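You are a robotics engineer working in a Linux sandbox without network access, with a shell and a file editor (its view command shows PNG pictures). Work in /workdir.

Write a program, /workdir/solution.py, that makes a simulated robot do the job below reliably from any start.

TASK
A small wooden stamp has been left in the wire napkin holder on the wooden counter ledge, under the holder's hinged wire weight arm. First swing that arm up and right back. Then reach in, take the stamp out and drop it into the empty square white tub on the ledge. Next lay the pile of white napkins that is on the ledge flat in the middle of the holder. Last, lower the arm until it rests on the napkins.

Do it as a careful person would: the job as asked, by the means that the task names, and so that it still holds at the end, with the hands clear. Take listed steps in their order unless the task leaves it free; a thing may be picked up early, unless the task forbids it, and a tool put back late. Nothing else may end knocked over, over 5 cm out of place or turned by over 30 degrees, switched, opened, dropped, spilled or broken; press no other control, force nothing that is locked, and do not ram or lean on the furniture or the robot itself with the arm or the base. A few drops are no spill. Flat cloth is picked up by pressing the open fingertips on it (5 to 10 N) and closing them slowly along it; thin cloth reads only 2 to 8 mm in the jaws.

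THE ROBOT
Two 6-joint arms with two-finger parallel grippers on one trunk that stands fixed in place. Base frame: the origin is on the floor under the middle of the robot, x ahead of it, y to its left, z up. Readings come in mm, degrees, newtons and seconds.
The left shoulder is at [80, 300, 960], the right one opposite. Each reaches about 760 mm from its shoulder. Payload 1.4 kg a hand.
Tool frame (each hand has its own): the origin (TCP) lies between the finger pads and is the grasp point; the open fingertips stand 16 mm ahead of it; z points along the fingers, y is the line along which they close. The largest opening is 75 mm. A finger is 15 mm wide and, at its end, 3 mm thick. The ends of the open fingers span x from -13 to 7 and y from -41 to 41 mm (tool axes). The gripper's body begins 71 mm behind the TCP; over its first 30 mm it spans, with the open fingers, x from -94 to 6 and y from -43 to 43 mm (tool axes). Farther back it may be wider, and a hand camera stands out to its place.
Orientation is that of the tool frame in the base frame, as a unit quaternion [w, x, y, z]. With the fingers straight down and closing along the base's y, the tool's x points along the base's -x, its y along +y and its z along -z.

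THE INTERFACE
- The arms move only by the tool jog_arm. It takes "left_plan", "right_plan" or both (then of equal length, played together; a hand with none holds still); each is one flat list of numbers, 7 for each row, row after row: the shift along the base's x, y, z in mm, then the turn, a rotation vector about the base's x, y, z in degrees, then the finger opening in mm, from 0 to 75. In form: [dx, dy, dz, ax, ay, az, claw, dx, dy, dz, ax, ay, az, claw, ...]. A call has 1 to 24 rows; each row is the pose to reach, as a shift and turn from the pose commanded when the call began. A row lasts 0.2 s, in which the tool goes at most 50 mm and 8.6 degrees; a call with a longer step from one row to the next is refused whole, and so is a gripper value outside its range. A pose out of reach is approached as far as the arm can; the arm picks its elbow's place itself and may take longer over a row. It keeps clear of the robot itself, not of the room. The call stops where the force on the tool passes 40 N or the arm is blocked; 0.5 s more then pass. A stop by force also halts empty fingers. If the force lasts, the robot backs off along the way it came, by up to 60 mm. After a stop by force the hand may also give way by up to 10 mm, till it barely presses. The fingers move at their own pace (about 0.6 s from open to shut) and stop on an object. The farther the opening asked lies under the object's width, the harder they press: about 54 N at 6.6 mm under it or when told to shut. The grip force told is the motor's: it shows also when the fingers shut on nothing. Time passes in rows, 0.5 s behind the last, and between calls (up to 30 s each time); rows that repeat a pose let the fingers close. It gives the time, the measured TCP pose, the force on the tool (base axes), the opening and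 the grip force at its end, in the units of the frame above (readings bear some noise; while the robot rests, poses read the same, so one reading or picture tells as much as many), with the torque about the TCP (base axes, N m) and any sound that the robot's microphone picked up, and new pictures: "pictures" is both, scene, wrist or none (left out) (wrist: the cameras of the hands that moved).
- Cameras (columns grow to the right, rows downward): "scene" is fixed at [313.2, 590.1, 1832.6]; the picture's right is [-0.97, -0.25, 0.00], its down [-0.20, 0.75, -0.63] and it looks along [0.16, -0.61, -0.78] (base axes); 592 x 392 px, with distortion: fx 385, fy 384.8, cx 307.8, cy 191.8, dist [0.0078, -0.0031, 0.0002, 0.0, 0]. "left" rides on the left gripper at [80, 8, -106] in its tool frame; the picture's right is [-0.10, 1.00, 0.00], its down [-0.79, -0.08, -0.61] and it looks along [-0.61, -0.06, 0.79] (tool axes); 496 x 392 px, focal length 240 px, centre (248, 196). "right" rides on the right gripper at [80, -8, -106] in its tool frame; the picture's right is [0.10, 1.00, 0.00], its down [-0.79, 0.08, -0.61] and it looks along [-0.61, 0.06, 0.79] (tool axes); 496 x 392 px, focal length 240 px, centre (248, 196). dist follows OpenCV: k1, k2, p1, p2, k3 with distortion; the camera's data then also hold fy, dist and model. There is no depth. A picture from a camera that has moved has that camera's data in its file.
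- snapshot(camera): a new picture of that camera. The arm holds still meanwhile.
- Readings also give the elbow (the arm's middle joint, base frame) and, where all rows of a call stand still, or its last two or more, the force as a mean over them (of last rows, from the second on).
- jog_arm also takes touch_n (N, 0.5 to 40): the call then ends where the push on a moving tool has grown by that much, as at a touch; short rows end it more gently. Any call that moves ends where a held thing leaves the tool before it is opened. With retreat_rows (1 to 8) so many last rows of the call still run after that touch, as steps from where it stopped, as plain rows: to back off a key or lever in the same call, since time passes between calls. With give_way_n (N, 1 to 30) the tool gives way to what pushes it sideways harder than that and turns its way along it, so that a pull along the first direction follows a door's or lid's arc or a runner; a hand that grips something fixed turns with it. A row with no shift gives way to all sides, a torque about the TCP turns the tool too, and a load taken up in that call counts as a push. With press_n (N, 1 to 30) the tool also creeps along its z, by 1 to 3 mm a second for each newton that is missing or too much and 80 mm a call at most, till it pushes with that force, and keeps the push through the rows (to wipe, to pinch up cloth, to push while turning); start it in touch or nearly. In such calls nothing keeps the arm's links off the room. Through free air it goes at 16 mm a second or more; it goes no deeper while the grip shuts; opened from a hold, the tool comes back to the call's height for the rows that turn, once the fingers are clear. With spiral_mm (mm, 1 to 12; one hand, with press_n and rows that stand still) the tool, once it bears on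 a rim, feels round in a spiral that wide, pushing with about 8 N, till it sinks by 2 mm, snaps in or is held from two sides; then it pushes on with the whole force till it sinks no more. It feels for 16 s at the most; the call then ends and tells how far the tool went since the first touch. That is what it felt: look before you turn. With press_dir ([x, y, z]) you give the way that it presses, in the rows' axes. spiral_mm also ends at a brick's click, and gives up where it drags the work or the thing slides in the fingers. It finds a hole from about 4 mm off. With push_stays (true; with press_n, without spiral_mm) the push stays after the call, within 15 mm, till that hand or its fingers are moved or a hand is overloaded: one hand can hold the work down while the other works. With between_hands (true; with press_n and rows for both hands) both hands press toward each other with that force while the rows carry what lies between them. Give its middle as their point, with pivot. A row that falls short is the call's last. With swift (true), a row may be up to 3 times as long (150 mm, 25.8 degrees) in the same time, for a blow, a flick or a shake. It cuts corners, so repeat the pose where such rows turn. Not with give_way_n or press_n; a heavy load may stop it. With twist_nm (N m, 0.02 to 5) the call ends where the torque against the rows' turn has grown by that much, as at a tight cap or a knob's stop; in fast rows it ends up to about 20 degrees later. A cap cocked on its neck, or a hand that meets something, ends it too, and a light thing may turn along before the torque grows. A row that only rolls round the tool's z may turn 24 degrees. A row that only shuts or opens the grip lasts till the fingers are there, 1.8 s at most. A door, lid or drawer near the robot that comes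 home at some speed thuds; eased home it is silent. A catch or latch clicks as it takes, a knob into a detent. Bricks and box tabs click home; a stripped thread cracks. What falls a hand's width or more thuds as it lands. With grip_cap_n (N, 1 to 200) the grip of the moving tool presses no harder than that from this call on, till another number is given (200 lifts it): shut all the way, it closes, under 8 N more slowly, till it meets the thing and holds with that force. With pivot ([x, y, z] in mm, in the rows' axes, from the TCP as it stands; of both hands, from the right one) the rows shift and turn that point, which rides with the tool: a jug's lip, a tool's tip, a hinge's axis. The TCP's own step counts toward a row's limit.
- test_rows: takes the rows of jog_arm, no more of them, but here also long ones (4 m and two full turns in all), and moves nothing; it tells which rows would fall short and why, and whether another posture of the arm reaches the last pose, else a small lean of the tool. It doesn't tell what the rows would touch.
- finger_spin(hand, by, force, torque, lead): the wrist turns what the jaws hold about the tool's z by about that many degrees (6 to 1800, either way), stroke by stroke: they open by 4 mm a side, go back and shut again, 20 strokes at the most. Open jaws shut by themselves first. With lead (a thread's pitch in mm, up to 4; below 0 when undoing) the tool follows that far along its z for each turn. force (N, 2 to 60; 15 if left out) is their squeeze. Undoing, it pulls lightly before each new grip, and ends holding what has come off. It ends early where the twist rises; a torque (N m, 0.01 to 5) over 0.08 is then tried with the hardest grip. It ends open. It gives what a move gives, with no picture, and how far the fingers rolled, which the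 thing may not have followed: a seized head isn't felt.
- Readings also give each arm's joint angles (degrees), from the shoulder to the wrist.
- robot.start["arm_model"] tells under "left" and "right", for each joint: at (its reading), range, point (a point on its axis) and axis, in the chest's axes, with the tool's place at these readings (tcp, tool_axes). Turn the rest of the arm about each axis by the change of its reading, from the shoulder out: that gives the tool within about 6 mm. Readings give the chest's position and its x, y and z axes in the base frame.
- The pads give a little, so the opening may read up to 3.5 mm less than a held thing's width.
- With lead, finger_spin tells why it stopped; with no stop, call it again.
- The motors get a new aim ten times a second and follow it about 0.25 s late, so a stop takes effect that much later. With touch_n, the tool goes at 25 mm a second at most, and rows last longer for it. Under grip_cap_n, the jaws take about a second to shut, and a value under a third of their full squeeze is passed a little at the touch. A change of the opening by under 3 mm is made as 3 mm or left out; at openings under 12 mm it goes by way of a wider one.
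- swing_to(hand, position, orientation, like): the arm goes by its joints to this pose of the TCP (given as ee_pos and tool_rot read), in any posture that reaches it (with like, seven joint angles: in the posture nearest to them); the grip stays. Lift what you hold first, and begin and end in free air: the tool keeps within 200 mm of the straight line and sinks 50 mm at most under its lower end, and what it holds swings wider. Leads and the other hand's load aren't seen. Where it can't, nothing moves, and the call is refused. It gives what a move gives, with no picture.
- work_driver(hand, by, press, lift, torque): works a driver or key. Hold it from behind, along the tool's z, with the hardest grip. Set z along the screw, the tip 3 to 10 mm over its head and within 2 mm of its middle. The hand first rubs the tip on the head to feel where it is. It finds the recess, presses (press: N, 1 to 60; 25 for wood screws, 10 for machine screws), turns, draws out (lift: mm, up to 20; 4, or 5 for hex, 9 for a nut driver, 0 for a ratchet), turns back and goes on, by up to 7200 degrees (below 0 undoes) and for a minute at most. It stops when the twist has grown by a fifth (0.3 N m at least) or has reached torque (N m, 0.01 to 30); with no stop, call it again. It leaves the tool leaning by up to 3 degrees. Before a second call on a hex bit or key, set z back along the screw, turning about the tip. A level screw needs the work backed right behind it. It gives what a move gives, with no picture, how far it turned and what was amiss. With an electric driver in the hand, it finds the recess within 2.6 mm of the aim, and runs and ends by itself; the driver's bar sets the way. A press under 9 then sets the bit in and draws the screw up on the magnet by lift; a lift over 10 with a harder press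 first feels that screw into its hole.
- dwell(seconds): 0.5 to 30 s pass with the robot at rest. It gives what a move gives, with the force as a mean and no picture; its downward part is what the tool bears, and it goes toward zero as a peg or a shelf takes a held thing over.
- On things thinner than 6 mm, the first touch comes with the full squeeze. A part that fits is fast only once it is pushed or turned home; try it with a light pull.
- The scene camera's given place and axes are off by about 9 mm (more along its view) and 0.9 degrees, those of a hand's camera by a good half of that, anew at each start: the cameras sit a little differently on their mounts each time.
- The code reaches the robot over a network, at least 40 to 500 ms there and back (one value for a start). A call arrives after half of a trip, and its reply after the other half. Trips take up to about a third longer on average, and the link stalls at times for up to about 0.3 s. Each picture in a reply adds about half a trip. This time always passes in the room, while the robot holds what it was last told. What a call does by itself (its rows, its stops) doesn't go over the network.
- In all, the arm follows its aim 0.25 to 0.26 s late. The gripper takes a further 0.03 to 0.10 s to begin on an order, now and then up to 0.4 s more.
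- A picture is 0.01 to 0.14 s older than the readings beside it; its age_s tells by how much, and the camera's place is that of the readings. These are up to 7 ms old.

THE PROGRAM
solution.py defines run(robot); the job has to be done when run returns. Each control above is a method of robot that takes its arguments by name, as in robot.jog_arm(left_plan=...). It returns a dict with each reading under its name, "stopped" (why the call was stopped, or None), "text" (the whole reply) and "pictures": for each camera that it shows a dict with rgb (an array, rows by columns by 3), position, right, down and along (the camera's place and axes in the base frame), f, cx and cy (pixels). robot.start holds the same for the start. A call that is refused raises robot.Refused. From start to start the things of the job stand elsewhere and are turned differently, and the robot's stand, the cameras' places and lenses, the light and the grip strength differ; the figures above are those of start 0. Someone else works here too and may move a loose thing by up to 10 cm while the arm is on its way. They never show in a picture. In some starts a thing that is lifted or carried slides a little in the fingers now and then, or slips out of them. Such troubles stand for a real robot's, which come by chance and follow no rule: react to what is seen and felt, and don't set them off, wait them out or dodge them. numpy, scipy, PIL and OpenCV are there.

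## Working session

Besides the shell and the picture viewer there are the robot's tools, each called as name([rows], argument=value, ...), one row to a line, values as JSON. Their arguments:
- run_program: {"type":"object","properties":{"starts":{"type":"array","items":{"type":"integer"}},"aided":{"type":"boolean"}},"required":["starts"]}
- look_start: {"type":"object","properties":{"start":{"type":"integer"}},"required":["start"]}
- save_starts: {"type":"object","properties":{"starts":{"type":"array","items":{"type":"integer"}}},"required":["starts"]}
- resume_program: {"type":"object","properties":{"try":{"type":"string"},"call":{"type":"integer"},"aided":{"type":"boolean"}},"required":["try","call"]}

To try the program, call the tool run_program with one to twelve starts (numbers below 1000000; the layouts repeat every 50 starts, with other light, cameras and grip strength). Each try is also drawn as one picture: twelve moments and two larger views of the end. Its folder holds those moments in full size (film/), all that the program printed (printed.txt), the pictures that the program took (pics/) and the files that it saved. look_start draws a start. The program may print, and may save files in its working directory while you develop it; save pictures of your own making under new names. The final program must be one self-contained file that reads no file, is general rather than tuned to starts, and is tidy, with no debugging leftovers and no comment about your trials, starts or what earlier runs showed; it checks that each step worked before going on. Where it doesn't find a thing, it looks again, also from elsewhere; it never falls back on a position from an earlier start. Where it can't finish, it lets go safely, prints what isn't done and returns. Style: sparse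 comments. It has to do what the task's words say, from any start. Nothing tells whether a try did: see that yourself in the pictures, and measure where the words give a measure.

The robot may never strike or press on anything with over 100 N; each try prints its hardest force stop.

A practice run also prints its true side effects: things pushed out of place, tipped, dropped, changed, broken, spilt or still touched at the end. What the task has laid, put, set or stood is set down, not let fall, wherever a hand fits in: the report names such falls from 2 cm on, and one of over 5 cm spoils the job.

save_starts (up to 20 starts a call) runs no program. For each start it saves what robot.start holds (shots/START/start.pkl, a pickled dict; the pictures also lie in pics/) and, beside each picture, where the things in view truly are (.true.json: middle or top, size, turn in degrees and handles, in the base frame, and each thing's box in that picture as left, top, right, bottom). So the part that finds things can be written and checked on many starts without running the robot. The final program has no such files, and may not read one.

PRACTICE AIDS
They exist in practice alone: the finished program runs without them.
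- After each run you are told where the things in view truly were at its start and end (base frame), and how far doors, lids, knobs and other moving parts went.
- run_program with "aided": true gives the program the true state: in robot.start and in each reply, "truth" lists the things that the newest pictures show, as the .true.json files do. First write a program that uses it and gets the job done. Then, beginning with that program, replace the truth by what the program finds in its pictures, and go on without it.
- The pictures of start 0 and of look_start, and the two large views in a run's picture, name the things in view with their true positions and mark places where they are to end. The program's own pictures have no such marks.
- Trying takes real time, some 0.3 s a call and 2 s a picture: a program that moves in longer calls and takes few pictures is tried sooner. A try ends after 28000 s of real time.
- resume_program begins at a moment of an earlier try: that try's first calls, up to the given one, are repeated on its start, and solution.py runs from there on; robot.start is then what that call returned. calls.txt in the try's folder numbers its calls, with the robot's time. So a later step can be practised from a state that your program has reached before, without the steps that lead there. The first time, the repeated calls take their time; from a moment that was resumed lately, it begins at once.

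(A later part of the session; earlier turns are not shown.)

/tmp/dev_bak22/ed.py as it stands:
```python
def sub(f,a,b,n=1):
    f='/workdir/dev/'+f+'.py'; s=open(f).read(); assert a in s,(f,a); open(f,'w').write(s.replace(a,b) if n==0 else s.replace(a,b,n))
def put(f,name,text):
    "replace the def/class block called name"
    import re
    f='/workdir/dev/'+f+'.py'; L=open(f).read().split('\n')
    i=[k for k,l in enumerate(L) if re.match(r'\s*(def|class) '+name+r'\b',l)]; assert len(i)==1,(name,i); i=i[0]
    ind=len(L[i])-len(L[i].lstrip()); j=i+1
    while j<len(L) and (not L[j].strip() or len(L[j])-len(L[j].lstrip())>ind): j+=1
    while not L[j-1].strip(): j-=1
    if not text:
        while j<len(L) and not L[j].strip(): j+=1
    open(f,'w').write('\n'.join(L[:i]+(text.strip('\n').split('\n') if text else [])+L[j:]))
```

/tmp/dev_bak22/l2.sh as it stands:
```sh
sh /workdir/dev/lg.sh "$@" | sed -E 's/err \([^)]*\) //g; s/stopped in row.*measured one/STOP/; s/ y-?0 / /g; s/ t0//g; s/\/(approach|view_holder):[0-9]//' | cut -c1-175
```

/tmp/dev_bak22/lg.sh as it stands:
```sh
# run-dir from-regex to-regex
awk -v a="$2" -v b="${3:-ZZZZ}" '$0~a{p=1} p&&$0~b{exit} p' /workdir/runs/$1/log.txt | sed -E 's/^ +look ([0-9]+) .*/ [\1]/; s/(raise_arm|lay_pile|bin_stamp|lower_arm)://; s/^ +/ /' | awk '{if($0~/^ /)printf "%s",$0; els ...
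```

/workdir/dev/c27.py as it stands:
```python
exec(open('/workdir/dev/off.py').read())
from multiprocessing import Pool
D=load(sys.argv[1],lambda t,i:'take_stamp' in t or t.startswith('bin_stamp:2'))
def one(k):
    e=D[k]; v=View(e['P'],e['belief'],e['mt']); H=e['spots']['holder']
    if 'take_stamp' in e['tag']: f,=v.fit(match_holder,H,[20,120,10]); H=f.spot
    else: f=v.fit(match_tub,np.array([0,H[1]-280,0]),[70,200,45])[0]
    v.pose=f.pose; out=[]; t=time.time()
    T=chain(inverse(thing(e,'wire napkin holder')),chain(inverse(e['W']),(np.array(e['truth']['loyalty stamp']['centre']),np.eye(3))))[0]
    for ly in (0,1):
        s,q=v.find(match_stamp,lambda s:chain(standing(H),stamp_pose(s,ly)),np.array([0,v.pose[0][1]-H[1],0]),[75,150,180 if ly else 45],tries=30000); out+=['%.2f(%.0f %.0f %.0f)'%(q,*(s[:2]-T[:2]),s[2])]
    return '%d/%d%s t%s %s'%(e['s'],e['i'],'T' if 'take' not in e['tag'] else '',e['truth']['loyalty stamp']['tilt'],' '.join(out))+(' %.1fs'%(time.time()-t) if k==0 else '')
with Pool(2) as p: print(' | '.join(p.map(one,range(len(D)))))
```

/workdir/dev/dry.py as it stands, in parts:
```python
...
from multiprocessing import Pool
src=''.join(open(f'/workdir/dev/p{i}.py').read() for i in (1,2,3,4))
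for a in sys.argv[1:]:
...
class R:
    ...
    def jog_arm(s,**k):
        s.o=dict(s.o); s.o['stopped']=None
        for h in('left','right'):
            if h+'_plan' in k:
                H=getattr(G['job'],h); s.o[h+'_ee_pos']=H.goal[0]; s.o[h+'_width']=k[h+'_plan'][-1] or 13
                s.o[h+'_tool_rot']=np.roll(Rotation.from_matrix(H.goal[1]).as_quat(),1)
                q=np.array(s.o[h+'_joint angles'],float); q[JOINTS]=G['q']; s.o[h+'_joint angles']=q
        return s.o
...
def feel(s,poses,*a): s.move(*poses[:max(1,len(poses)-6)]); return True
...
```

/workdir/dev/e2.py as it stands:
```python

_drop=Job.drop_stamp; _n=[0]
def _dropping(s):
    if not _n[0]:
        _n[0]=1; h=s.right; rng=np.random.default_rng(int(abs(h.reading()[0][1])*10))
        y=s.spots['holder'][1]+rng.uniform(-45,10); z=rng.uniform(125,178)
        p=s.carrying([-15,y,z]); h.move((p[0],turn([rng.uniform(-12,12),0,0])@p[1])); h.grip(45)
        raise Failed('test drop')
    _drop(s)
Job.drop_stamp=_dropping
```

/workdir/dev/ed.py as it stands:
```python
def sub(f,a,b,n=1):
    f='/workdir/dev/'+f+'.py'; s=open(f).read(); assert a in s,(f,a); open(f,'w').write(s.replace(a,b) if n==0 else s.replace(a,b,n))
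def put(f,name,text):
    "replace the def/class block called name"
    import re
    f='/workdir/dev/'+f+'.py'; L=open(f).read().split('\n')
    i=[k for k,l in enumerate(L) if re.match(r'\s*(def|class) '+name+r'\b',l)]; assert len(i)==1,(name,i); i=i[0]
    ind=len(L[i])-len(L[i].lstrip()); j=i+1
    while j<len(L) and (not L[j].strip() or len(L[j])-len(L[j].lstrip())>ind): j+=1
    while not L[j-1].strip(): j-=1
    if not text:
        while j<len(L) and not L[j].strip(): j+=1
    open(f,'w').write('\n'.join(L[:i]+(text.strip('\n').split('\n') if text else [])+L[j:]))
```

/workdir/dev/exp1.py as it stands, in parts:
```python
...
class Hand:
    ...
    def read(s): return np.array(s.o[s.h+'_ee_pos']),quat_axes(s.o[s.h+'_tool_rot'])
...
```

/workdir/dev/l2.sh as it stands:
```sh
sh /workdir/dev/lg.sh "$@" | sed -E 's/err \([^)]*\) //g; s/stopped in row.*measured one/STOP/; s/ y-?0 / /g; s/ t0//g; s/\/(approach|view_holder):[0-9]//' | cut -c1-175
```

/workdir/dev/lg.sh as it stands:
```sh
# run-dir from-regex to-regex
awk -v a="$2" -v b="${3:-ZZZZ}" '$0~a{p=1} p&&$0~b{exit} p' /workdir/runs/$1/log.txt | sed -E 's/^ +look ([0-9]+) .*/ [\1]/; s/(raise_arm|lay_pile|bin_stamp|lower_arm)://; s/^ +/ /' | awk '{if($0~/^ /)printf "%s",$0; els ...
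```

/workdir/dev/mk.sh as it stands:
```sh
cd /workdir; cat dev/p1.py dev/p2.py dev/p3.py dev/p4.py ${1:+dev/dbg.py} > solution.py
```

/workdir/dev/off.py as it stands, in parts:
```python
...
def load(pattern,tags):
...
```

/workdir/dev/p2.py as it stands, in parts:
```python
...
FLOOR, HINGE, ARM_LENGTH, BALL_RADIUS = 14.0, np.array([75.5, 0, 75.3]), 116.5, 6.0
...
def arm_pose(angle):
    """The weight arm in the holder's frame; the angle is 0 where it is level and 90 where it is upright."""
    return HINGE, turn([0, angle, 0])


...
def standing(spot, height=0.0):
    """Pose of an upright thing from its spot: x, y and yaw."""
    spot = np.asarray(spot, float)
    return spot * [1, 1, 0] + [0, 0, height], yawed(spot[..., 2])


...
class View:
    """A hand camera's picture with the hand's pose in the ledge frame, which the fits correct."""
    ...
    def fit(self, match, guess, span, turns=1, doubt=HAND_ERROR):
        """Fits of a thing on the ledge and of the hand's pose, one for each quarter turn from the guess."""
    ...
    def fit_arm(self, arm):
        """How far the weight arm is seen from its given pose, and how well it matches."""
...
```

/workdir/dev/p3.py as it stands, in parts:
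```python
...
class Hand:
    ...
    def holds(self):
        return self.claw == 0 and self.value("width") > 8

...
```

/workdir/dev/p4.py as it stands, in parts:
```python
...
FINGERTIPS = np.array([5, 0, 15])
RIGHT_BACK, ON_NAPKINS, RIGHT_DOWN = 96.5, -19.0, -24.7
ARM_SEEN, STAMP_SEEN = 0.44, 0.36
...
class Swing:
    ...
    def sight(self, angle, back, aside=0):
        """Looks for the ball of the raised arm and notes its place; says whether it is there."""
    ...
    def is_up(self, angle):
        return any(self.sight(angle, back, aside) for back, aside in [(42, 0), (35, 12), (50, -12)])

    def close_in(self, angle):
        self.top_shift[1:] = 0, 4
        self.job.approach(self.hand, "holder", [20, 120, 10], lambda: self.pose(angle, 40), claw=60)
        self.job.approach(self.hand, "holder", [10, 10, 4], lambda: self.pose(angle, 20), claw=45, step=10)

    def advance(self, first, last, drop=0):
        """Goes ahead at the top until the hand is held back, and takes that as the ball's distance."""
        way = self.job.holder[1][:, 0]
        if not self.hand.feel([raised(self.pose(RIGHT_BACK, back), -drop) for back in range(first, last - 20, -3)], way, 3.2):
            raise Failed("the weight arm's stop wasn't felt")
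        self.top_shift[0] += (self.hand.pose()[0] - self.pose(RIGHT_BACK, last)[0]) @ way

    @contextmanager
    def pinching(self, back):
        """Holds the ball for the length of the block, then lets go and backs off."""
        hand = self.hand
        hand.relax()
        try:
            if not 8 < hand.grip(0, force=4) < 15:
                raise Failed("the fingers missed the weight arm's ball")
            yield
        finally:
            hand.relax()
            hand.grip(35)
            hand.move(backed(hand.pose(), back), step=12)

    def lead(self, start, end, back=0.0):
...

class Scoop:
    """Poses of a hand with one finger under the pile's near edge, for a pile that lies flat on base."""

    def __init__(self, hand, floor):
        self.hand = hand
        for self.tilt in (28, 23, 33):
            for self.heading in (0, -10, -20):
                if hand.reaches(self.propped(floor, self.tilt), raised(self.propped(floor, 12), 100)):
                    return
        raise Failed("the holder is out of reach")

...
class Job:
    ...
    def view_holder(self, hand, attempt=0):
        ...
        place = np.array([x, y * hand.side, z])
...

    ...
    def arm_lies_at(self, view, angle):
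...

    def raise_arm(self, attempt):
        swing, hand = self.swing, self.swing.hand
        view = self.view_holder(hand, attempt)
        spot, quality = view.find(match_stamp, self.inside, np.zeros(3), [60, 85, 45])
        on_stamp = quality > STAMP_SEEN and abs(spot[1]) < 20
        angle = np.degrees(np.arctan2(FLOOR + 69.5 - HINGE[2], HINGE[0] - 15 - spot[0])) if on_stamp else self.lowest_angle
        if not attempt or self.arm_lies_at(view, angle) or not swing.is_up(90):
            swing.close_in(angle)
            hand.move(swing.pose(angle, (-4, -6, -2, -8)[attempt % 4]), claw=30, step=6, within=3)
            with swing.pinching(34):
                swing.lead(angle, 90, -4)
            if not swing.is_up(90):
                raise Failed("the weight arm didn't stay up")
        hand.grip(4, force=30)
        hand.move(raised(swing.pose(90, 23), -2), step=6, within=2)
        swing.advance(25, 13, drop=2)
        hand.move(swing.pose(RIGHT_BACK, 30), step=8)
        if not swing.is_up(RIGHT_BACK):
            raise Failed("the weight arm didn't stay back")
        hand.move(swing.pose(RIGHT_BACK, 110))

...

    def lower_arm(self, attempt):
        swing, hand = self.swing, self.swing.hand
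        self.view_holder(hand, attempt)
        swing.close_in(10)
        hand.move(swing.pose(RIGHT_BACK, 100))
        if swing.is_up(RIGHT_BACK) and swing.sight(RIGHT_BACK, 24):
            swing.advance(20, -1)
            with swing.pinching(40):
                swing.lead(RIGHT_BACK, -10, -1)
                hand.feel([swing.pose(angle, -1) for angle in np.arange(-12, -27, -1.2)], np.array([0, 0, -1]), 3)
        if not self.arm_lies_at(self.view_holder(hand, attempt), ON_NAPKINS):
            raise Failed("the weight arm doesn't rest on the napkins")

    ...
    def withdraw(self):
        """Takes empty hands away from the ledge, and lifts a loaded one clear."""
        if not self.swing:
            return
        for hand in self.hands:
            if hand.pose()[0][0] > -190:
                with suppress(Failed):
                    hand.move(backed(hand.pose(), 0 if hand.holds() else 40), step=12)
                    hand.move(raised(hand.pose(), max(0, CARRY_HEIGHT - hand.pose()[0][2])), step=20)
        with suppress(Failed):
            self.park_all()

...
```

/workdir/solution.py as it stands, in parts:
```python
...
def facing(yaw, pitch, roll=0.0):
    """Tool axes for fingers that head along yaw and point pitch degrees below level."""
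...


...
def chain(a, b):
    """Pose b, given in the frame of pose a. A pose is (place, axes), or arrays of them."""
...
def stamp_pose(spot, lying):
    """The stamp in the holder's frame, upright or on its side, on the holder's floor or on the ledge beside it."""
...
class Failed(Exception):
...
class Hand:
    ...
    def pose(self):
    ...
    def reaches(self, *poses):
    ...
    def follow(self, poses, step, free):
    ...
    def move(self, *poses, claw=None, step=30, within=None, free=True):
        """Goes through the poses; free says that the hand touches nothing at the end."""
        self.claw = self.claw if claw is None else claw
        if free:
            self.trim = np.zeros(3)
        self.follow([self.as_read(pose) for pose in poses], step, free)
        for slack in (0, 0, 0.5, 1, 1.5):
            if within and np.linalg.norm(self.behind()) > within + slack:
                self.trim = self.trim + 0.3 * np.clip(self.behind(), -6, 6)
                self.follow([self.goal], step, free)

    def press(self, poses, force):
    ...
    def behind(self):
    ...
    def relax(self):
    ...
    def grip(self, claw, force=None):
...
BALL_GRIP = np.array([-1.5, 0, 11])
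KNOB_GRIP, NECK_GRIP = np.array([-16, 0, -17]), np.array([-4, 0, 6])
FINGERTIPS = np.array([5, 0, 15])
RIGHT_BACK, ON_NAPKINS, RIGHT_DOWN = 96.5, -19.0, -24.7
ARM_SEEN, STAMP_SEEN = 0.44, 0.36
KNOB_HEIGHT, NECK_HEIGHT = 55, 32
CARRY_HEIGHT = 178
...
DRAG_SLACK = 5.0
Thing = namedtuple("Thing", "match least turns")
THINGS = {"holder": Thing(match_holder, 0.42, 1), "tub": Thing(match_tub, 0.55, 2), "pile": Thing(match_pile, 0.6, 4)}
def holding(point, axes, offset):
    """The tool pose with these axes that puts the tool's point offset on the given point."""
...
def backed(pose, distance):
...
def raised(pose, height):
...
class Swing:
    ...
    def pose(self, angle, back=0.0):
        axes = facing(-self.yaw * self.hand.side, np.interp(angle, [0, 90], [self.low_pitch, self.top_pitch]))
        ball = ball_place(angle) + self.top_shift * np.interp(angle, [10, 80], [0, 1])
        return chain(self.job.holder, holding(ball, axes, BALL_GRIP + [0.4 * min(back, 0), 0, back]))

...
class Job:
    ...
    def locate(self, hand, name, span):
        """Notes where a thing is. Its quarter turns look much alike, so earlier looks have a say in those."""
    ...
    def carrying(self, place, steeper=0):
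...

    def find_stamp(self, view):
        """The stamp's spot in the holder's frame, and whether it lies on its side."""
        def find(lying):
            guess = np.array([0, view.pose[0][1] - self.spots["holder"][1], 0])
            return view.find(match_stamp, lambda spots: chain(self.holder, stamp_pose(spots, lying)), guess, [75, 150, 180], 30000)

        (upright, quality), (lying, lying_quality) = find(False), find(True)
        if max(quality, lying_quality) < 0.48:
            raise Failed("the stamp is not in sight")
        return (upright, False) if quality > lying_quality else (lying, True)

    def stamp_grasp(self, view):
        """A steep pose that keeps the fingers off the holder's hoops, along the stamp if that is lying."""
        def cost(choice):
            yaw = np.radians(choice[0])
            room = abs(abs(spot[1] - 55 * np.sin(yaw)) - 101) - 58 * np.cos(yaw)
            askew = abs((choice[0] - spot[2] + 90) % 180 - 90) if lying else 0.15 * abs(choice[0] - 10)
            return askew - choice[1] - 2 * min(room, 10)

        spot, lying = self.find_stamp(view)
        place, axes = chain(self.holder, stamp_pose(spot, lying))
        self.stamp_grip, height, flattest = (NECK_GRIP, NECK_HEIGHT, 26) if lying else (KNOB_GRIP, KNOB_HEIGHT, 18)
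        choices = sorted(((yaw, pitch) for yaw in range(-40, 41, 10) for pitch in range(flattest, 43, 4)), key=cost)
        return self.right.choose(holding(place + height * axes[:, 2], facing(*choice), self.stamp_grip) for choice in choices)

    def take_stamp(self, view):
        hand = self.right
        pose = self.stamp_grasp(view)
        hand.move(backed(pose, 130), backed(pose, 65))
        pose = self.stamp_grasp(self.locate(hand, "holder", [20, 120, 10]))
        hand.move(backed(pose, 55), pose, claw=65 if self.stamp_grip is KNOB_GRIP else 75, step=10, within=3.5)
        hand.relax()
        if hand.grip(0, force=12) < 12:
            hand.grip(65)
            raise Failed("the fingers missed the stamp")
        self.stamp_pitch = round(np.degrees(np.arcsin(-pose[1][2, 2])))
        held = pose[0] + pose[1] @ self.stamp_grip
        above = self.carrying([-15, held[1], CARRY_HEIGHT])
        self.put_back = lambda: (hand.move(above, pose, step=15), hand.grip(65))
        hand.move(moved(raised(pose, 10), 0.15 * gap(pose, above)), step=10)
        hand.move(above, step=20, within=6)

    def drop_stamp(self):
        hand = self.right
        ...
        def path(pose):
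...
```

```bash
cd /workdir && cat > /tmp/e.py <<'EOF'
import sys; sys.path.insert(0,'/workdir/dev')
from ed import *
sub('p4','ARM_SEEN, STAMP_SEEN = 0.44, 0.36','ARM_SEEN, STAMP_SEEN = 0.44, 0.24')
sub('p4','KNOB_GRIP, NECK_GRIP =','KNOB_GRIP, TIP_GRIP =')
sub('p4','KNOB_HEIGHT, NECK_HEIGHT = 55, 32','KNOB_HEIGHT, NECK_HEIGHT, PAD_HEIGHT = 55, 34, 8')
put('p4','find_stamp','''
    def find_stamp(self, view):
        """The stamp's spot in the holder's frame, and whether it lies on its side."""
        def find(lying):
            guess = np.array([0, view.pose[0][1] - self.spots["holder"][1], 0])
            return view.find(match_stamp, lambda spots: chain(self.holder, stamp_pose(spots, lying)), guess, [75, 150, 180], 30000)

        (upright, quality), (lying, lying_quality) = find(False), find(True)
        if lying_quality - 0.1 > max(quality, STAMP_SEEN):
            return lying, True
        if quality < STAMP_SEEN:
            raise Failed("the stamp is not in sight")
        return upright, False
''')
put('p4','stamp_grasp','''
    def stamp_grasp(self, view):
        """A steep grasp clear of the holder's hoops: by the knob, or by the pad or both ends of a lying stamp."""
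        spot, lying = self.find_stamp(view)
        place, axes = chain(self.holder, stamp_pose(spot, lying))
        grasps = []
        for yaw in range(-40, 41, 10):
            askew = abs((yaw - spot[2] + 90) % 180 - 90)
            if not lying:
                offset, height, claw, cost = KNOB_GRIP, KNOB_HEIGHT, 60, 0.15 * abs(yaw - 10)
            elif askew < 65:
                offset, height, claw, cost = TIP_GRIP, PAD_HEIGHT, 58, askew
            else:
                offset, height, claw, cost = TIP_GRIP, NECK_HEIGHT, 75, 130 - askew
            sin, cos = np.sin(np.radians(yaw)), np.cos(np.radians(yaw))
            y = place[1] + height * axes[1, 2] - self.spots["holder"][1]
            room = min(abs(abs(y - back * sin) - 101) - (claw / 2 + thick) * cos for back, thick in [(-10, 3), (25, 10), (55, 22)])
            grasps += [Grasp(holding(place + height * axes[:, 2], facing(yaw, pitch), offset), offset, claw, cost - pitch - 3 * min(room, 6))
                       for pitch in range(30 if lying else 18, 43, 4) if room > -12]
        for grasp in sorted(grasps, key=lambda grasp: grasp.cost):
            if self.right.reaches(grasp.pose):
                return grasp
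        raise Failed("the fingers can't get at the stamp")
''')
put('p4','take_stamp','''
    def take_stamp(self, view):
        hand = self.right
        near = backed(self.stamp_grasp(view).pose, 65)
        hand.move(backed(near, 65), raised(near, max(0, 92 - near[0][2])))
        pose, self.stamp_grip, claw, _ = self.stamp_grasp(self.locate(hand, "holder", [20, 120, 10]))
        hand.move(backed(pose, 55), pose, claw=claw, step=10, within=3.5)
        hand.relax()
        if hand.grip(0, force=12) < 14:
            hand.grip(claw)
            raise Failed("the fingers missed the stamp")
        self.stamp_pitch = round(np.degrees(np.arcsin(-pose[1][2, 2])))
        clear = backed(pose, 25 + max(0, pose[0][0]))
        above = self.carrying([-15, clear[0][1], CARRY_HEIGHT])
        self.put_back = lambda: (hand.move(above, clear, pose, step=15), hand.grip(claw))
        hand.move(clear, step=10)
        hand.move(above, step=20, within=6)
''')
sub('p4','Thing = namedtuple','Grasp = namedtuple("Grasp", "pose offset claw cost")\nThing = namedtuple')
sub('p4','''        return chain(self.job.holder, holding(ball, axes, BALL_GRIP + [0.4 * min(back, 0), 0, back]))''','''        return holding(chain(self.job.holder, (ball, axes))[0], axes, BALL_GRIP + [0.4 * min(back, 0), 0, back])''')
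sub('p3','''            if within and np.linalg.norm(self.behind()) > within + slack:
                self.trim = self.trim + 0.3 * np.clip(self.behind(), -6, 6)
                self.follow([self.goal], step, free)
''','''            miss = np.linalg.norm(self.behind())
            if not within or miss < within + slack:
                break
            if slack and miss > 14:
                self.relax()
                raise Failed(f"something is in the way of the {self.name} hand")
            self.trim = self.trim + 0.3 * np.clip(self.behind(), -6, 6)
            self.follow([self.goal], step, free and miss < 14)
''')
EOF
python /tmp/e.py; OMP_NUM_THREADS=1 python dev/c27.py '02[02]_start*' | tr '|' '\n' | grep -v T | sed -E 's/\([^)]*\)//g' | awk '{printf "%.2f:%s ", $3-$4, $3}' | tr ' ' '\n' | sort -n | head -8 | tr '\n' ' ';  OMP_NUM_THREADS=1 python dev/dry.py | cut -c1-200 | awk 'NR<=50' | grep -v "{'All done.'} {\('stamp_in_tub:6/approach:4': [^a-z]*\)\?}$" ; sh dev/mk.sh d; cat dev/e2.py >> solution.py
```

```text
0.24:0.45 0.27:0.48 0.33:0.63 0.33:0.67 0.34:0.45 0.36:0.74 0.37:0.51 0.37:0.71 0 [537. -18. 956.] ('r', 0, 10, 35) (28, 0) 45 {'the fingers missed the stamp', 'All done.'} {}
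1 [592. 106. 946.] ('l', 0, 10, 35) (28, 0) 45 {'the fingers missed the stamp', 'All done.'} {'work:9/withdraw:8': [78.0, 6.0]}
2 [552.  -1. 948.] ('r', 0, 10, 35) (28, 0) 45 {'the fingers missed the stamp', 'All done.'} {'work:9/withdraw:8': [39.0, 3.0]}
3 [557.  -4. 960.] ('r', 0, 10, 35) (28, 0) 45 {'the fingers missed the stamp', 'All done.'} {'work:9/withdraw:8': [54.0, 4.0]}
4 [594.  -8. 962.] ('r', 10, 5, 35) (28, 0) 45 {'the fingers missed the stamp', 'All done.'} {'work:9/withdraw:8': [1.0, 13.0]}
5 [530.  43. 964.] ('l', 0, 10, 35) (28, 0) 45 {'the fingers missed the stamp', 'All done.'} {'work:9/withdraw:8': [68.0, 5.0]}
6 [524.  28. 947.] ('l', 0, 10, 35) (28, 0) 45 {'the fingers missed the stamp', 'All done.'} {}
7 [590. -22. 951.] ('r', 5, 5, 35) (28, 0) 45 {'the fingers missed the stamp', 'All done.'} {'work:9/withdraw:8': [1.0, 9.0]}
8 [588.  69. 956.] ('l', 0, 10, 35) (28, 0) 45 {'the fingers missed the stamp', 'All done.'} {'work:9/withdraw:8': [1.0, 11.0]}
9 [586.  20. 951.] ('l', 5, 5, 35) (28, 0) 45 {'the fingers missed the stamp', 'All done.'} {'work:9/withdraw:8': [1.0, 11.0]}
10 [585. -61. 948.] ('r', 0, 10, 35) (28, 0) 45 {'the fingers missed the stamp', 'All done.'} {}
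11 [549. -23. 962.] ('r', 0, 10, 35) (28, 0) 45 {'the fingers missed the stamp', 'All done.'} {}
12 [516.  71. 962.] ('l', 0, 10, 35) (28, 0) 45 {'the fingers missed the stamp', 'All done.'} {'work:9/withdraw:8': [84.0, 7.0]}
13 [597.  62. 950.] ('l', 0, 10, 35) (28, 0) 45 {'the fingers missed the stamp', 'All done.'} {'work:9/withdraw:8': [1.0, 9.0]}
14 [577. -21. 963.] ('r', 5, 5, 35) (28, 0) 45 {'the fingers missed the stamp', 'All done.'} {'work:9/withdraw:8': [1.0, 10.0]}
15 [582. -22. 955.] ('r', 5, 5, 35) (28, 0) 45 {'the fingers missed the stamp', 'All done.'} {'work:9/withdraw:8': [1.0, 9.0]}
16 [605.   4. 949.] ('l', 10, 5, 35) (28, 0) 45 {'the fingers missed the stamp', 'All done.'} {'work:9/withdraw:8': [1.0, 11.0]}
17 [553. -45. 952.] ('r', 0, 10, 35) (28, 0) 45 {'the fingers missed the stamp', 'All done.'} {'work:9/withdraw:8': [16.0, 1.0]}
18 [592.  71. 959.] ('l', 0, 10, 35) (28, 0) 45 {'the fingers missed the stamp', 'All done.'} {'work:9/withdraw:8': [95.0, 7.0]}
19 [602. -36. 960.] ('r', 5, 5, 35) (28, 0) 45 {'the fingers missed the stamp', 'All done.'} {'work:9/withdraw:8': [1.0, 10.0]}
20 [581.   3. 946.] ('l', 5, 5, 35) (28, 0) 45 {'the fingers missed the stamp', 'All done.'} {'work:9/withdraw:8': [74.0, 6.0]}
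21 [532. -71. 957.] ('r', 0, 10, 35) (28, 0) 45 {'the fingers missed the stamp', 'All done.'} {}
22 [559. -76. 952.] ('r', 0, 10, 35) (28, 0) 45 {'the fingers missed the stamp', 'All done.'} {}
23 [561.  -6. 947.] ('r', 0, 10, 35) (28, 0) 45 {'the fingers missed the stamp', 'All done.'} {'work:9/withdraw:8': [1.0, 5.0]}
24 [584. 119. 965.] ('l', 0, 10, 35) (28, 0) 45 {'the fingers missed the stamp', 'All done.'} {'work:9/withdraw:8': [77.0, 6.0]}
25 [560.  42. 952.] ('l', 0, 10, 35) (28, 0) 45 {'the fingers missed the stamp', 'All done.'} {'work:9/withdraw:8': [1.0, 10.0]}
26 [546.  64. 958.] ('l', 0, 10, 35) (28, 0) 45 {'the fingers missed the stamp', 'All done.'} {'work:9/withdraw:8': [1.0, 11.0]}
27 [574.  30. 953.] ('l', 0, 10, 35) (28, 0) 45 {'the fingers missed the stamp', 'All done.'} {'work:9/withdraw:8': [98.0, 8.0]}
28 [609. -36. 958.] ('r', 5, 5, 35) (28, 0) 45 {'the fingers missed the stamp', 'All done.'} {'work:9/withdraw:8': [98.0, 7.0]}
29 [558. -59. 949.] ('r', 0, 10, 35) (28, 0) 45 {'the fingers missed the stamp', 'All done.'} {}
30 [566.  33. 958.] ('l', 0, 10, 35) (28, 0) 45 {'the fingers missed the stamp', 'All done.'} {'work:9/withdraw:8': [97.0, 8.0]}
31 [548. -60. 947.] ('r', 0, 10, 35) (28, 0) 45 {'the fingers missed the stamp', 'All done.'} {}
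32 [583.  10. 959.] ('l', 5, 5, 35) (28, 0) 45 {'the fingers missed the stamp', 'All done.'} {'work:9/withdraw:8': [1.0, 12.0]}
33 [604.  91. 955.] ('l', 0, 10, 35) (28, 0) 45 {'the fingers missed the stamp', 'All done.'} {'work:9/withdraw:8': [1.0, 9.0]}
34 [567.  73. 954.] ('l', 0, 10, 35) (28, 0) 45 {'the fingers missed the stamp', 'All done.'} {'work:9/withdraw:8': [1.0, 10.0]}
35 [588. -12. 964.] ('r', 5, 5, 35) (28, 0) 45 {'the fingers missed the stamp', 'All done.'} {'work:9/withdraw:8': [97.0, 8.0]}
36 [563. -26. 963.] ('r', 0, 10, 35) (28, 0) 45 {'the fingers missed the stamp', 'All done.'} {'work:9/withdraw:8': [58.0, 5.0]}
37 [541.  36. 963.] ('l', 0, 10, 35) (28, 0) 45 {'the fingers missed the stamp', 'All done.'} {'work:9/withdraw:8': [1.0, 10.0]}
38 [593.  31. 962.] ('l', 5, 5, 35) (28, 0) 45 {'the fingers missed the stamp', 'All done.'} {'work:9/withdraw:8': [1.0, 11.0]}
39 [ 565. -129.  959.] ('r', 0, 10, 35) (28, -10) 45 {'the fingers missed the stamp', 'All done.'} {}
40 [526.  92. 948.] ('l', 0, 10, 35) (28, 0) 45 {'the fingers missed the stamp', 'All done.'} {'work:9/withdraw:8': [1.0, 11.0]}
41 [580. -45. 955.] ('r', 0, 10, 35) (28, 0) 45 {'the fingers missed the stamp', 'All done.'} {'work:9/withdraw:8': [41.0, 3.0]}
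42 [528.  60. 946.] ('l', 0, 10, 35) (28, 0) 45 {'the fingers missed the stamp', 'All done.'} {'work:9/withdraw:8': [1.0, 8.0]}
43 [586.   2. 959.] ('l', 5, 5, 35) (28, 0) 45 {'the fingers missed the stamp', 'All done.'} {'work:9/withdraw:8': [1.0, 10.0]}
44 [572. -32. 945.] ('r', 0, 10, 35) (28, 0) 45 {'the fingers missed the stamp', 'All done.'} {'work:9/withdraw:8': [38.0, 3.0]}
45 [603.  73. 948.] ('l', 0, 10, 35) (28, 0) 45 {'the fingers missed the stamp', 'All done.'} {'work:9/withdraw:8': [1.0, 9.0]}
46 [601.   6. 955.] ('l', 5, 5, 35) (28, 0) 45 {'the fingers missed the stamp', 'All done.'} {'work:9/withdraw:8': [100.0, 7.0]}
47 [517.  87. 963.] ('l', 0, 10, 35) (28, 0) 45 {'the fingers missed the stamp', 'All done.'} {'work:9/withdraw:8': [96.0, 8.0]}
48 [528.  14. 954.] ('l', 0, 10, 35) (28, 0) 45 {'the fingers missed the stamp', 'All done.'} {}
49 [572.  38. 953.] ('l', 0, 10, 35) (28, 0) 45 {'the fingers missed the stamp', 'All done.'} {'work:9/withdraw:8': [1.0, 12.0]}
```

run_program(starts=[91,94,96,97,99,100,101,102], aided=true)

```text
start 91: the program ran to its end; ended at 322 s after 158 calls; force stops 0; side effects: none; picture: runs/024_start91/film.png
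truly, at the start (base frame, mm): napkin weight arm middle [586.0, -44.0, 1038.0], turned to 32.1 degrees (shut 0.0, open 130.0); loyalty stamp middle [578.0, -55.0, 1003.0], turned 4.0 degrees; plastic tub middle [619.0, -275.0, 1005.0], turned -167.0 degrees; napkin pile middle [528.0, 249.0, 963.0], turned 159.0 degrees; wire napkin holder middle [580.0, -45.0, 1000.0], turned 4.0 degrees; tip tin middle [688.0, 369.0, 922.0], turned -46.0 degrees; oil bottle middle [728.0, 221.0, 952.0], turned 4.0 degrees; vinegar bottle middle [700.0, 131.0, 988.0], turned -51.0 degrees
truly, at the end (base frame, mm): napkin weight arm middle [595.0, -42.0, 1007.0], turned to 5.8 degrees (shut 0.0, open 130.0); plastic tub middle [619.0, -277.0, 1005.0], turned -166.0 degrees; napkin pile middle [586.0, -43.0, 977.0], turned -176.0 degrees; wire napkin holder middle [585.0, -43.0, 1000.0], turned 5.0 degrees; tip tin middle [688.0, 369.0, 922.0], turned -46.0 degrees; vinegar bottle middle [700.0, 131.0, 988.0], turned -51.0 degrees
truly, parts that move: napkin weight arm turns from 0 (shut) to 130 (open) degrees: 32.1 at the start, 5.8 to 120.5 on the way, 5.8 at the end
test drop
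the right hand was stopped (stopped in row 17 (right hand): the held thing left the tool; the commanded pose is now the measured one)
All done.

start 94: the program ran to its end; ended at 322 s after 159 calls; force stops 0; side effects: none; picture: runs/024_start94/film.png
truly, at the start (base frame, mm): napkin weight arm middle [579.0, -32.0, 1029.0], turned to 32.1 degrees (shut 0.0, open 130.0); loyalty stamp middle [569.0, -42.0, 993.0], turned -4.0 degrees; plastic tub middle [557.0, -245.0, 995.0], turned -154.0 degrees; napkin pile middle [587.0, 232.0, 953.0], turned 61.0 degrees; wire napkin holder middle [572.0, -32.0, 991.0], turned -4.0 degrees; tip tin middle [737.0, 363.0, 913.0], turned -54.0 degrees; vinegar bottle middle [716.0, 126.0, 978.0], turned -59.0 degrees; oil bottle middle [757.0, 210.0, 943.0], turned -4.0 degrees; salmon tin middle [793.0, 89.0, 909.0], turned -28.0 degrees; salmon tin middle [794.0, 88.0, 870.0], turned -70.0 degrees
truly, at the end (base frame, mm): napkin weight arm middle [591.0, -30.0, 997.0], turned to 5.8 degrees (shut 0.0, open 130.0); loyalty stamp middle [572.0, -255.0, 966.0], turned 42.0 degrees; plastic tub middle [558.0, -245.0, 995.0], turned -153.0 degrees; napkin pile middle [581.0, -34.0, 967.0], turned 84.0 degrees; wire napkin holder middle [581.0, -29.0, 991.0], turned -4.0 degrees
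truly, parts that move: napkin weight arm turns from 0 (shut) to 130 (open) degrees: 32.1 at the start, 5.8 to 121.3 on the way, 5.8 at the end
test drop
All done.

start 96: the program ran to its end; ended at 369 s after 151 calls; force stops 0; side effects: none; picture: runs/024_start96/film.png
truly, at the start (base frame, mm): napkin weight arm middle [607.0, 6.0, 1038.0], turned to 32.1 degrees (shut 0.0, open 130.0); loyalty stamp middle [598.0, -3.0, 1003.0], turned -3.0 degrees; plastic tub middle [596.0, -318.0, 1005.0], turned 3.0 degrees; napkin pile middle [583.0, 383.0, 963.0], turned 113.0 degrees; wire napkin holder middle [601.0, 6.0, 1000.0], turned -3.0 degrees; vinegar bottle middle [741.0, 167.0, 988.0], turned -58.0 degrees; tip tin middle [757.0, 405.0, 922.0], turned -53.0 degrees; oil bottle middle [780.0, 252.0, 952.0], turned -3.0 degrees
truly, at the end (base frame, mm): napkin weight arm middle [615.0, 3.0, 1007.0], turned to 5.8 degrees (shut 0.0, open 130.0); loyalty stamp middle [612.0, -306.0, 975.0], turned -40.0 degrees; plastic tub middle [604.0, -315.0, 1005.0], turned 1.0 degrees; napkin pile middle [600.0, 3.0, 977.0], turned 84.0 degrees; wire napkin holder middle [606.0, 3.0, 1000.0], turned -5.0 degrees
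truly, parts that move: napkin weight arm turns from 0 (shut) to 130 (open) degrees: 32.1 at the start, 5.6 to 121.3 on the way, 5.8 at the end
test drop
All done.

start 97: the program ran to its end; ended at 311 s after 153 calls; force stops 0; side effects: none; picture: runs/024_start97/film.png
truly, at the start (base frame, mm): napkin weight arm middle [524.0, 87.0, 1046.0], turned to 32.1 degrees (shut 0.0, open 130.0); loyalty stamp middle [516.0, 76.0, 1011.0], turned 4.0 degrees; plastic tub middle [554.0, -176.0, 1013.0], turned 84.0 degrees; napkin pile middle [519.0, 348.0, 971.0], turned -172.0 degrees; wire napkin holder middle [517.0, 87.0, 1008.0], turned 4.0 degrees; vinegar bottle middle [639.0, 262.0, 996.0], turned -51.0 degrees; oil bottle middle [668.0, 351.0, 960.0], turned 4.0 degrees; tip tin middle [629.0, 500.0, 930.0], turned -46.0 degrees; salmon tin middle [721.0, 235.0, 887.0], turned -62.0 degrees; salmon tin middle [720.0, 235.0, 926.0], turned -21.0 degrees; salmon tin middle [720.0, 235.0, 965.0], turned -18.0 degrees; salmon tin middle [721.0, 235.0, 1004.0], turned -28.0 degrees; salmon tin middle [720.0, 235.0, 1043.0], turned -53.0 degrees
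truly, at the end (base frame, mm): napkin weight arm middle [532.0, 87.0, 1015.0], turned to 5.8 degrees (shut 0.0, open 130.0); loyalty stamp middle [554.0, -181.0, 983.0], turned 93.0 degrees; plastic tub middle [556.0, -176.0, 1013.0], turned 85.0 degrees; napkin pile middle [518.0, 84.0, 985.0], turned -177.0 degrees; wire napkin holder middle [523.0, 87.0, 1008.0], turned 4.0 degrees; vinegar bottle middle [639.0, 262.0, 996.0], turned -51.0 degrees; oil bottle middle [668.0, 351.0, 960.0], turned 4.0 degrees; salmon tin middle [721.0, 235.0, 1121.0], turned -3.0 degrees; salmon tin middle [722.0, 235.0, 1082.0], turned -86.0 degrees; salmon tin middle [720.0, 235.0, 1043.0], turned -53.0 degrees; salmon tin middle [721.0, 235.0, 1004.0], turned -28.0 degrees; tip tin middle [629.0, 500.0, 930.0], turned -46.0 degrees; salmon tin middle [720.0, 235.0, 965.0], turned -18.0 degrees; salmon tin middle [720.0, 235.0, 926.0], turned -21.0 degrees
truly, parts that move: napkin weight arm turns from 0 (shut) to 130 (open) degrees: 32.1 at the start, 5.7 to 121.4 on the way, 5.8 at the end
test drop
All done.

start 99: the program ran to its end; ended at 379 s after 178 calls; force stops 0; side effects: none; picture: runs/024_start99/film.png
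truly, at the start (base frame, mm): napkin weight arm middle [578.0, 38.0, 1037.0], turned to 32.1 degrees (shut 0.0, open 130.0); loyalty stamp middle [569.0, 28.0, 1001.0], turned -2.0 degrees; plastic tub middle [571.0, -143.0, 1003.0], turned -80.0 degrees; napkin pile middle [575.0, 266.0, 961.0], turned 109.0 degrees; wire napkin holder middle [572.0, 38.0, 998.0], turned -2.0 degrees; vinegar bottle middle [709.0, 201.0, 986.0], turned -57.0 degrees; tip tin middle [721.0, 439.0, 921.0], turned -52.0 degrees
truly, at the end (base frame, mm): napkin weight arm middle [584.0, 36.0, 1005.0], turned to 5.8 degrees (shut 0.0, open 130.0); loyalty stamp middle [598.0, -152.0, 974.0], turned 71.0 degrees; plastic tub middle [580.0, -142.0, 1003.0], turned -74.0 degrees; napkin pile middle [569.0, 32.0, 975.0], turned 87.0 degrees; wire napkin holder middle [575.0, 37.0, 998.0], turned -1.0 degrees; vinegar bottle middle [709.0, 201.0, 986.0], turned -57.0 degrees
truly, parts that move: napkin weight arm turns from 0 (shut) to 130 (open) degrees: 32.1 at the start, 5.8 to 121.3 on the way, 5.8 at the end
test drop
All done.

start 100: the program ran to its end; ended at 384 s after 164 calls; force stops 0; side effects: none; picture: runs/024_start100/film.png
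truly, at the start (base frame, mm): napkin weight arm middle [543.0, -18.0, 1040.0], turned to 32.1 degrees (shut 0.0, open 130.0); loyalty stamp middle [535.0, -28.0, 1004.0], turned 1.0 degrees; plastic tub middle [525.0, -200.0, 1006.0], turned 83.0 degrees; napkin pile middle [526.0, 330.0, 964.0], turned 50.0 degrees; wire napkin holder middle [537.0, -18.0, 1001.0], turned 1.0 degrees; tip tin middle [669.0, 389.0, 924.0], turned -49.0 degrees; vinegar bottle middle [667.0, 151.0, 989.0], turned -54.0 degrees; oil bottle middle [701.0, 238.0, 954.0], turned 1.0 degrees
truly, at the end (base frame, mm): napkin weight arm middle [552.0, -15.0, 1008.0], turned to 5.8 degrees (shut 0.0, open 130.0); loyalty stamp middle [527.0, -179.0, 977.0], turned -4.0 degrees; plastic tub middle [524.0, -205.0, 1006.0], turned 84.0 degrees; napkin pile middle [538.0, -14.0, 978.0], turned 90.0 degrees; wire napkin holder middle [543.0, -15.0, 1001.0], turned 1.0 degrees; vinegar bottle middle [667.0, 151.0, 989.0], turned -54.0 degrees; tip tin middle [669.0, 389.0, 924.0], turned -49.0 degrees; oil bottle middle [701.0, 238.0, 954.0], turned 1.0 degrees
truly, parts that move: napkin weight arm turns from 0 (shut) to 130 (open) degrees: 32.1 at the start, 5.8 to 120.9 on the way, 5.8 at the end
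test drop
All done.

start 101: the program ran to its end; ended at 246 s after 104 calls; force stops 0; side effects: none; picture: runs/024_start101/film.png
truly, at the start (base frame, mm): napkin weight arm middle [598.0, 106.0, 1030.0], turned to 32.1 degrees (shut 0.0, open 130.0); loyalty stamp middle [590.0, 95.0, 994.0], turned 6.0 degrees; plastic tub middle [619.0, -88.0, 996.0], turned -57.0 degrees; napkin pile middle [524.0, 392.0, 954.0], turned 84.0 degrees; wire napkin holder middle [592.0, 106.0, 991.0], turned 6.0 degrees; vinegar bottle middle [706.0, 285.0, 979.0], turned -49.0 degrees; oil bottle middle [732.0, 375.0, 943.0], turned 6.0 degrees; tip tin middle [687.0, 522.0, 913.0], turned -44.0 degrees
truly, at the end (base frame, mm): napkin weight arm middle [673.0, 113.0, 1091.0], turned to 120.4 degrees (shut 0.0, open 130.0); loyalty stamp middle [643.0, 157.0, 977.0], turned -131.0 degrees; plastic tub middle [619.0, -88.0, 996.0], turned -57.0 degrees; napkin pile middle [524.0, 392.0, 954.0], turned 84.0 degrees; wire napkin holder middle [592.0, 105.0, 991.0], turned 6.0 degrees; vinegar bottle middle [706.0, 285.0, 979.0], turned -49.0 degrees
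truly, parts that move: napkin weight arm turns from 0 (shut) to 130 (open) degrees: 32.1 at the start, 32.1 to 121.9 on the way, 120.4 at the end
test drop
the fingers can't get at the stamp
the stamp is not in sight
the fingers can't get at the stamp
the fingers can't get at the stamp
the stamp is not in sight
Not done: bin stamp, lay pile, lower arm

start 102: the program ran to its end; ended at 224 s after 96 calls; force stops 0; side effects: stamp on the floor; picture: runs/024_start102/film.png
truly, at the start (base frame, mm): napkin weight arm middle [559.0, -1.0, 1032.0], turned to 32.1 degrees (shut 0.0, open 130.0); loyalty stamp middle [550.0, -11.0, 996.0], turned 0.0 degrees; plastic tub middle [555.0, -256.0, 998.0], turned 127.0 degrees; napkin pile middle [542.0, 295.0, 956.0], turned 66.0 degrees; wire napkin holder middle [552.0, -1.0, 994.0], turned 0.0 degrees; tip tin middle [688.0, 404.0, 916.0], turned -50.0 degrees; vinegar bottle middle [684.0, 166.0, 981.0], turned -55.0 degrees; oil bottle middle [719.0, 253.0, 946.0], turned 0.0 degrees
truly, at the end (base frame, mm): napkin weight arm middle [638.0, 2.0, 1093.0], turned to 119.7 degrees (shut 0.0, open 130.0); loyalty stamp middle [262.0, 69.0, 28.0], turned 10.0 degrees; plastic tub middle [555.0, -256.0, 998.0], turned 127.0 degrees; napkin pile middle [542.0, 295.0, 956.0], turned 66.0 degrees; wire napkin holder middle [557.0, 1.0, 994.0], turned 1.0 degrees; vinegar bottle middle [684.0, 166.0, 981.0], turned -55.0 degrees; tip tin middle [688.0, 404.0, 916.0], turned -50.0 degrees; oil bottle middle [719.0, 253.0, 946.0], turned 0.0 degrees
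truly, parts that move: napkin weight arm turns from 0 (shut) to 130 (open) degrees: 32.1 at the start, 32.1 to 119.8 on the way, 119.7 at the end
test drop
the stamp is not in sight
the stamp is not in sight
the stamp is not in sight
the stamp is not in sight
the stamp is not in sight
Not done: bin stamp, lay pile, lower arm
```

```bash
cd /workdir && for r in 024_start91 023_start128; do sh dev/l2.sh $r 'test drop' 'zzz' | grep -B4 -A5 'was stopped'; done; python dev/sm.py 024 | cut -c1-230 | grep -v '^10[12]'; sh dev/l2.sh 024_start102 'take_stamp:15' 'withdraw' | head -6
```

```text
R 5/take_stamp:15 (-22 -61 172) p37 lag (-0.2 -0.4 6.3) w31.4 TRUE stamp (-41 -67 173) y-37 t98
R 5/take_stamp:15 (-23 -62 184) p35 lag (0.4 0.5 -6.1) w31.4 TRUE stamp (-41 -67 169) y-37 t98
R 5/take_stamp:15 (-23 -60 180) p36 lag (0.8 -1.1 -1.9) w31.4 TRUE stamp (-83 -230 173) y-39 t91
R 6/drop_stamp:6 (-62 -224 176) p48 lag (0.3 -0.1 3.4) w31.4 [16] fit tub (15.6 -250 3.9) q 0.67 TRUE stamp (13.4 -234 20) y-88 t91 tub (22 -234 50) y-170
FAILED the right hand was stopped (STOP)
R 6/drop_stamp:10 (17.2 -251 104) p43 lag (0.0 0.0 0.0) w0.0 heard: thud STOP
R withdraw:7 (-9.3 -253 132) p43 lag (-2.5 -0.8 -1.2) w0.0
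R withdraw:8 (-13.9 -251 144) p45 lag (-0.8 -1.0 -0.6) w0.0
R withdraw:10/park_all:5 (-276 -251 180) p49 lag (-0.2 0.1 -2.2) w75.1
R 2/view_side:3 (-141 -393 178) p50 lag (0.8 -0.6 0.2) w75.1 [17] fit tub (21 -251 10.0) q 1.03
R 6 (75 1.0 198) p4 lag (2.3 -0.8 -1.0) w55.4
R 6 (75 1.0 198) p4 lag (4.9 -0.6 -1.2) w55.4
R 7 (74 1.1 199) p4 lag (0.9 -0.1 -1.2) w55.4 TRUE arm 95.5 pile (-1.8 -2.2 22) y89
R 7 (74 1.0 203) p4 lag (1.2 -0.0 -4.6) w11.3 TRUE arm -18.9 holder (6.9 1.6 45) pile (3.2 -2.7 22) y88
FAILED the right hand was stopped (STOP)
R 8 (-49 4.2 92) p33 lag (0.0 0.0 0.0) w0.0 STOP
R 7 (-48 4.9 94) p33 lag (-0.9 -0.8 -1.3) w0.0
R 7 (-49 4.8 93) p33 lag (-0.4 -0.6 -1.1) w35.1
R 7 (-81 3.6 116) p33 lag (-1.3 -1.6 -1.0) w35.1
R withdraw:7 (-114 0.5 139) p33 lag (-0.2 0.1 -1.4) w35.1
91 a95.7 H(2 2) | !!drop!! | !!right hand the held thing left the tool; t!! | S-T(-9 0 -30 t91) T(0 -2) | P-H(0 0 z22) | a-18.9 H(5 2 y1) P-H(1 0)
94 a96.6 H(2 1) | !!drop!! | S-T(15 -9 -29 t91) T(1 1) | P-H(-1 -4 z22 y-2) | a-18.9 H(9 4) P-H(0 -5)
96 a96.5 H(1 -1 y-2) | !!drop!! | S-T(7 10 -30 t91) T(8 3) | P-H(-6 -2 z22 y-3) | a-18.9 H(5 -3 y-2) P-H(-6 -0)
97 a96.7 H(1 -1) | !!drop!! | S-T(-3 -5 -30 t91) T(2 0) | P-H(-5 -3 z22) | a-18.9 H(6 -0) P-H(-5 -3)
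99 a96.6 H(1 -1) | !!drop!! | S-T(19 -9 -29 t91) T(9 1) | P-H(-7 -5 z22 y-1) | a-18.9 H(3 -1 y1) P-H(-6 -5)
100 a96.2 H(2 2) | !!drop!! | S-T(3 26 -29 t91) T(-1 -5) | P-H(-5 0 z22 y-1) | a-18.9 H(6 3) P-H(-5 1)

R 5/take_stamp:15 (-12.6 -2.1 170) p40 lag (-0.6 -1.0 -15.1) w28.1 TRUE stamp (-19.0 -9.9 149) y6 t1
R 5/take_stamp:15 (-11.6 -1.7 150) p42 lag (-1.6 -1.4 4.4) w28.1 TRUE stamp (-22 -23 127) y6 t8
R 6 (-14.6 -12.2 126) p46 lag (0.0 -0.5 14.0) w28.1 TRUE arm 95.0 holder (5.0 2.0 46) y1 stamp (-168 80 -912) y-127 t102
R 6 (-14.2 -12.2 127) p46 lag (-0.4 -0.5 13.2) w45.1 heard: thud, thud, thud
FAILED test drop TRUE stamp (-290 71 -920) y10 t50
```

```bash
cd /workdir && cat > /tmp/e.py <<'EOF'
import sys; sys.path.insert(0,'/workdir/dev')
from ed import *
put('p4','pinching','''
    def pinch(self):
        self.hand.relax()
        if not 8 < self.hand.grip(0, force=4) < 15:
            raise Failed("the fingers missed the weight arm's ball")

    @contextmanager
    def pinching(self):
        """Holds the ball for the length of the block, then lets go and backs off."""
        try:
            self.pinch()
            yield
        finally:
            self.hand.relax()
            self.hand.grip(35)
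            self.hand.move(backed(self.hand.pose(), 38), step=12)
''')
sub('p4','swing.pinching(34)','swing.pinching()')
put('p4','lower_arm','''
    def lower_arm(self, attempt):
        swing, hand = self.swing, self.swing.hand
        if not (attempt and self.arm_lies_at(self.view_holder(hand, attempt), ON_NAPKINS)):
            self.view_holder(hand, attempt)
            swing.close_in(10)
            swing.lower()
            if not self.arm_lies_at(self.view_holder(hand, attempt), ON_NAPKINS):
                raise Failed("the weight arm doesn't rest on the napkins")
''')
sub('p4','''

class Scoop:''','''
    def lift(self, angle, extra_reach):
        self.close_in(angle)
        self.hand.move(self.pose(angle, -FIRM_BITE - extra_reach), claw=30, step=6, within=3)
        with self.pinching():
            self.lead(angle, UPRIGHT, -FIRM_BITE)
        if not self.is_up(UPRIGHT):
            raise Failed("the weight arm didn't stay up")

    def push_back(self):
        hand = self.hand
        hand.grip(4, force=30)
        hand.move(raised(self.pose(UPRIGHT, 23), -2), step=6, within=2)
        self.advance(25, 13, drop=2)
        hand.move(self.pose(RIGHT_BACK, 30), step=8)
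        if not self.is_up(RIGHT_BACK):
            raise Failed("the weight arm didn't stay back")
        hand.move(self.pose(RIGHT_BACK, 110))

    def lower(self):
        hand = self.hand
        hand.move(self.pose(RIGHT_BACK, 100))
        if not (self.is_up(RIGHT_BACK) and self.sight(RIGHT_BACK, 24)):
            raise Failed("the raised weight arm is not in sight")
        hand.move(self.pose(RIGHT_BACK, 22), claw=34, step=6)
        self.advance(20, -1)
        with self.pinching():
            # Against the glass only the very tips get at the ball, so it is taken anew once it is clear.
            self.lead(RIGHT_BACK, UPRIGHT)
            hand.grip(20)
            hand.move(self.pose(UPRIGHT, -FIRM_BITE - 1), step=5, within=3, free=False)
            self.pinch()
            self.lead(UPRIGHT, -8, -FIRM_BITE)
            hand.feel([self.pose(angle, -FIRM_BITE) for angle in np.arange(-10, -27, -1.2)], np.array([0, 0, -1]), 3)


class Scoop:''')
put('p4','raise_arm','''
    def raise_arm(self, attempt):
        view = self.view_holder(self.swing.hand, attempt)
        spot, quality = view.find(match_stamp, self.inside, np.zeros(3), [60, 85, 45])
        on_stamp = quality > STAMP_SEEN and abs(spot[1]) < 20
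        angle = np.degrees(np.arctan2(FLOOR + 69.5 - HINGE[2], HINGE[0] - 15 - spot[0])) if on_stamp else self.lowest_angle
        if not attempt or self.arm_lies_at(view, angle) or not self.swing.is_up(UPRIGHT):
            self.swing.lift(angle, (0, 2, -2, 4)[attempt % 4])
        self.swing.push_back()
''')
put('p4','lower_arm','''
    def lower_arm(self, attempt):
        view = self.view_holder(self.swing.hand, attempt)
        if not (attempt and self.arm_lies_at(view, ON_NAPKINS)):
            self.swing.close_in(10)
            self.swing.lower()
            if not self.arm_lies_at(self.view_holder(self.swing.hand, attempt), ON_NAPKINS):
                raise Failed("the weight arm doesn't rest on the napkins")
''')
sub('p4','RIGHT_BACK, ON_NAPKINS, RIGHT_DOWN = 96.5, -19.0, -24.7','RIGHT_BACK, UPRIGHT, ON_NAPKINS, RIGHT_DOWN = 96.5, 90.0, -19.0, -24.7\nFIRM_BITE = 4')
sub('p4','''                    hand.move(backed(hand.pose(), 0 if hand.holds() else 40), step=12)
                    hand.move(raised(hand.pose(), max(0, CARRY_HEIGHT - hand.pose()[0][2])), step=20)
''','''                    (x, y, z), axes = clear = (raised if hand.holds() else backed)(hand.pose(), 50)
                    if z < 130 or not hand.holds():
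                        hand.move(clear, step=12)
                    hand.move((np.array([min(x, -110), y, CARRY_HEIGHT]), axes), step=20)
''')
EOF
python /tmp/e.py; sed -i "s/k\[h+'_plan'\]\[-1\] or 13/k[h+'_plan'][-1] or 14.5/" dev/dry.py; cat > dev/dry.sh <<'EOF'
cd /workdir; OMP_NUM_THREADS=1 python dev/dry.py "$@" 2>&1 | cut -c1-200 | grep -v "{'All done.'} {\('stamp_in_tub:6/approach:4': [^a-z]*\)\?}$" | head -${N:-12}
EOF
sh dev/dry.sh; sh dev/mk.sh d
cat > /tmp/v.py <<'EOF'
exec(open('/workdir/dev/off.py').read())
from multiprocessing import Pool
D=load('02[1-4]_start*',lambda t,i:t.startswith('lower_arm:2/'))
def one(k):
    e=D[k]; v=View(e['P'],e['belief'],e['mt']); f,=v.fit(match_holder,e['spots']['holder'],[20,120,10]); v.pose=f.pose
    sh,q=v.fit_arm(chain(standing(f.spot),arm_pose(-19)))
    return '%.2f/%.0f'%(q,np.linalg.norm(sh))+'*'*(e['truth']['napkin weight arm']['now']<20)
with Pool(2) as p: print(*sorted(p.map(one,range(len(D)))))
EOF
OMP_NUM_THREADS=1 python /tmp/v.py
```

```text
0.14/2 0.14/2 0.14/4 0.14/5 0.15/1 0.16/15 0.16/3 0.16/4 0.16/5 0.16/6 0.16/6 0.17/3 0.19/5 0.19/9 0.20/1 0.20/16 0.20/16 0.20/3 0.20/6 0.23/10 0.24/2 0.25/1 0.25/2 0.25/21 0.25/3 0.26/2 0.26/22 0.27/1 0.27/6 0.28/3 0.28/7 0.33/4 0.62/2*
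```

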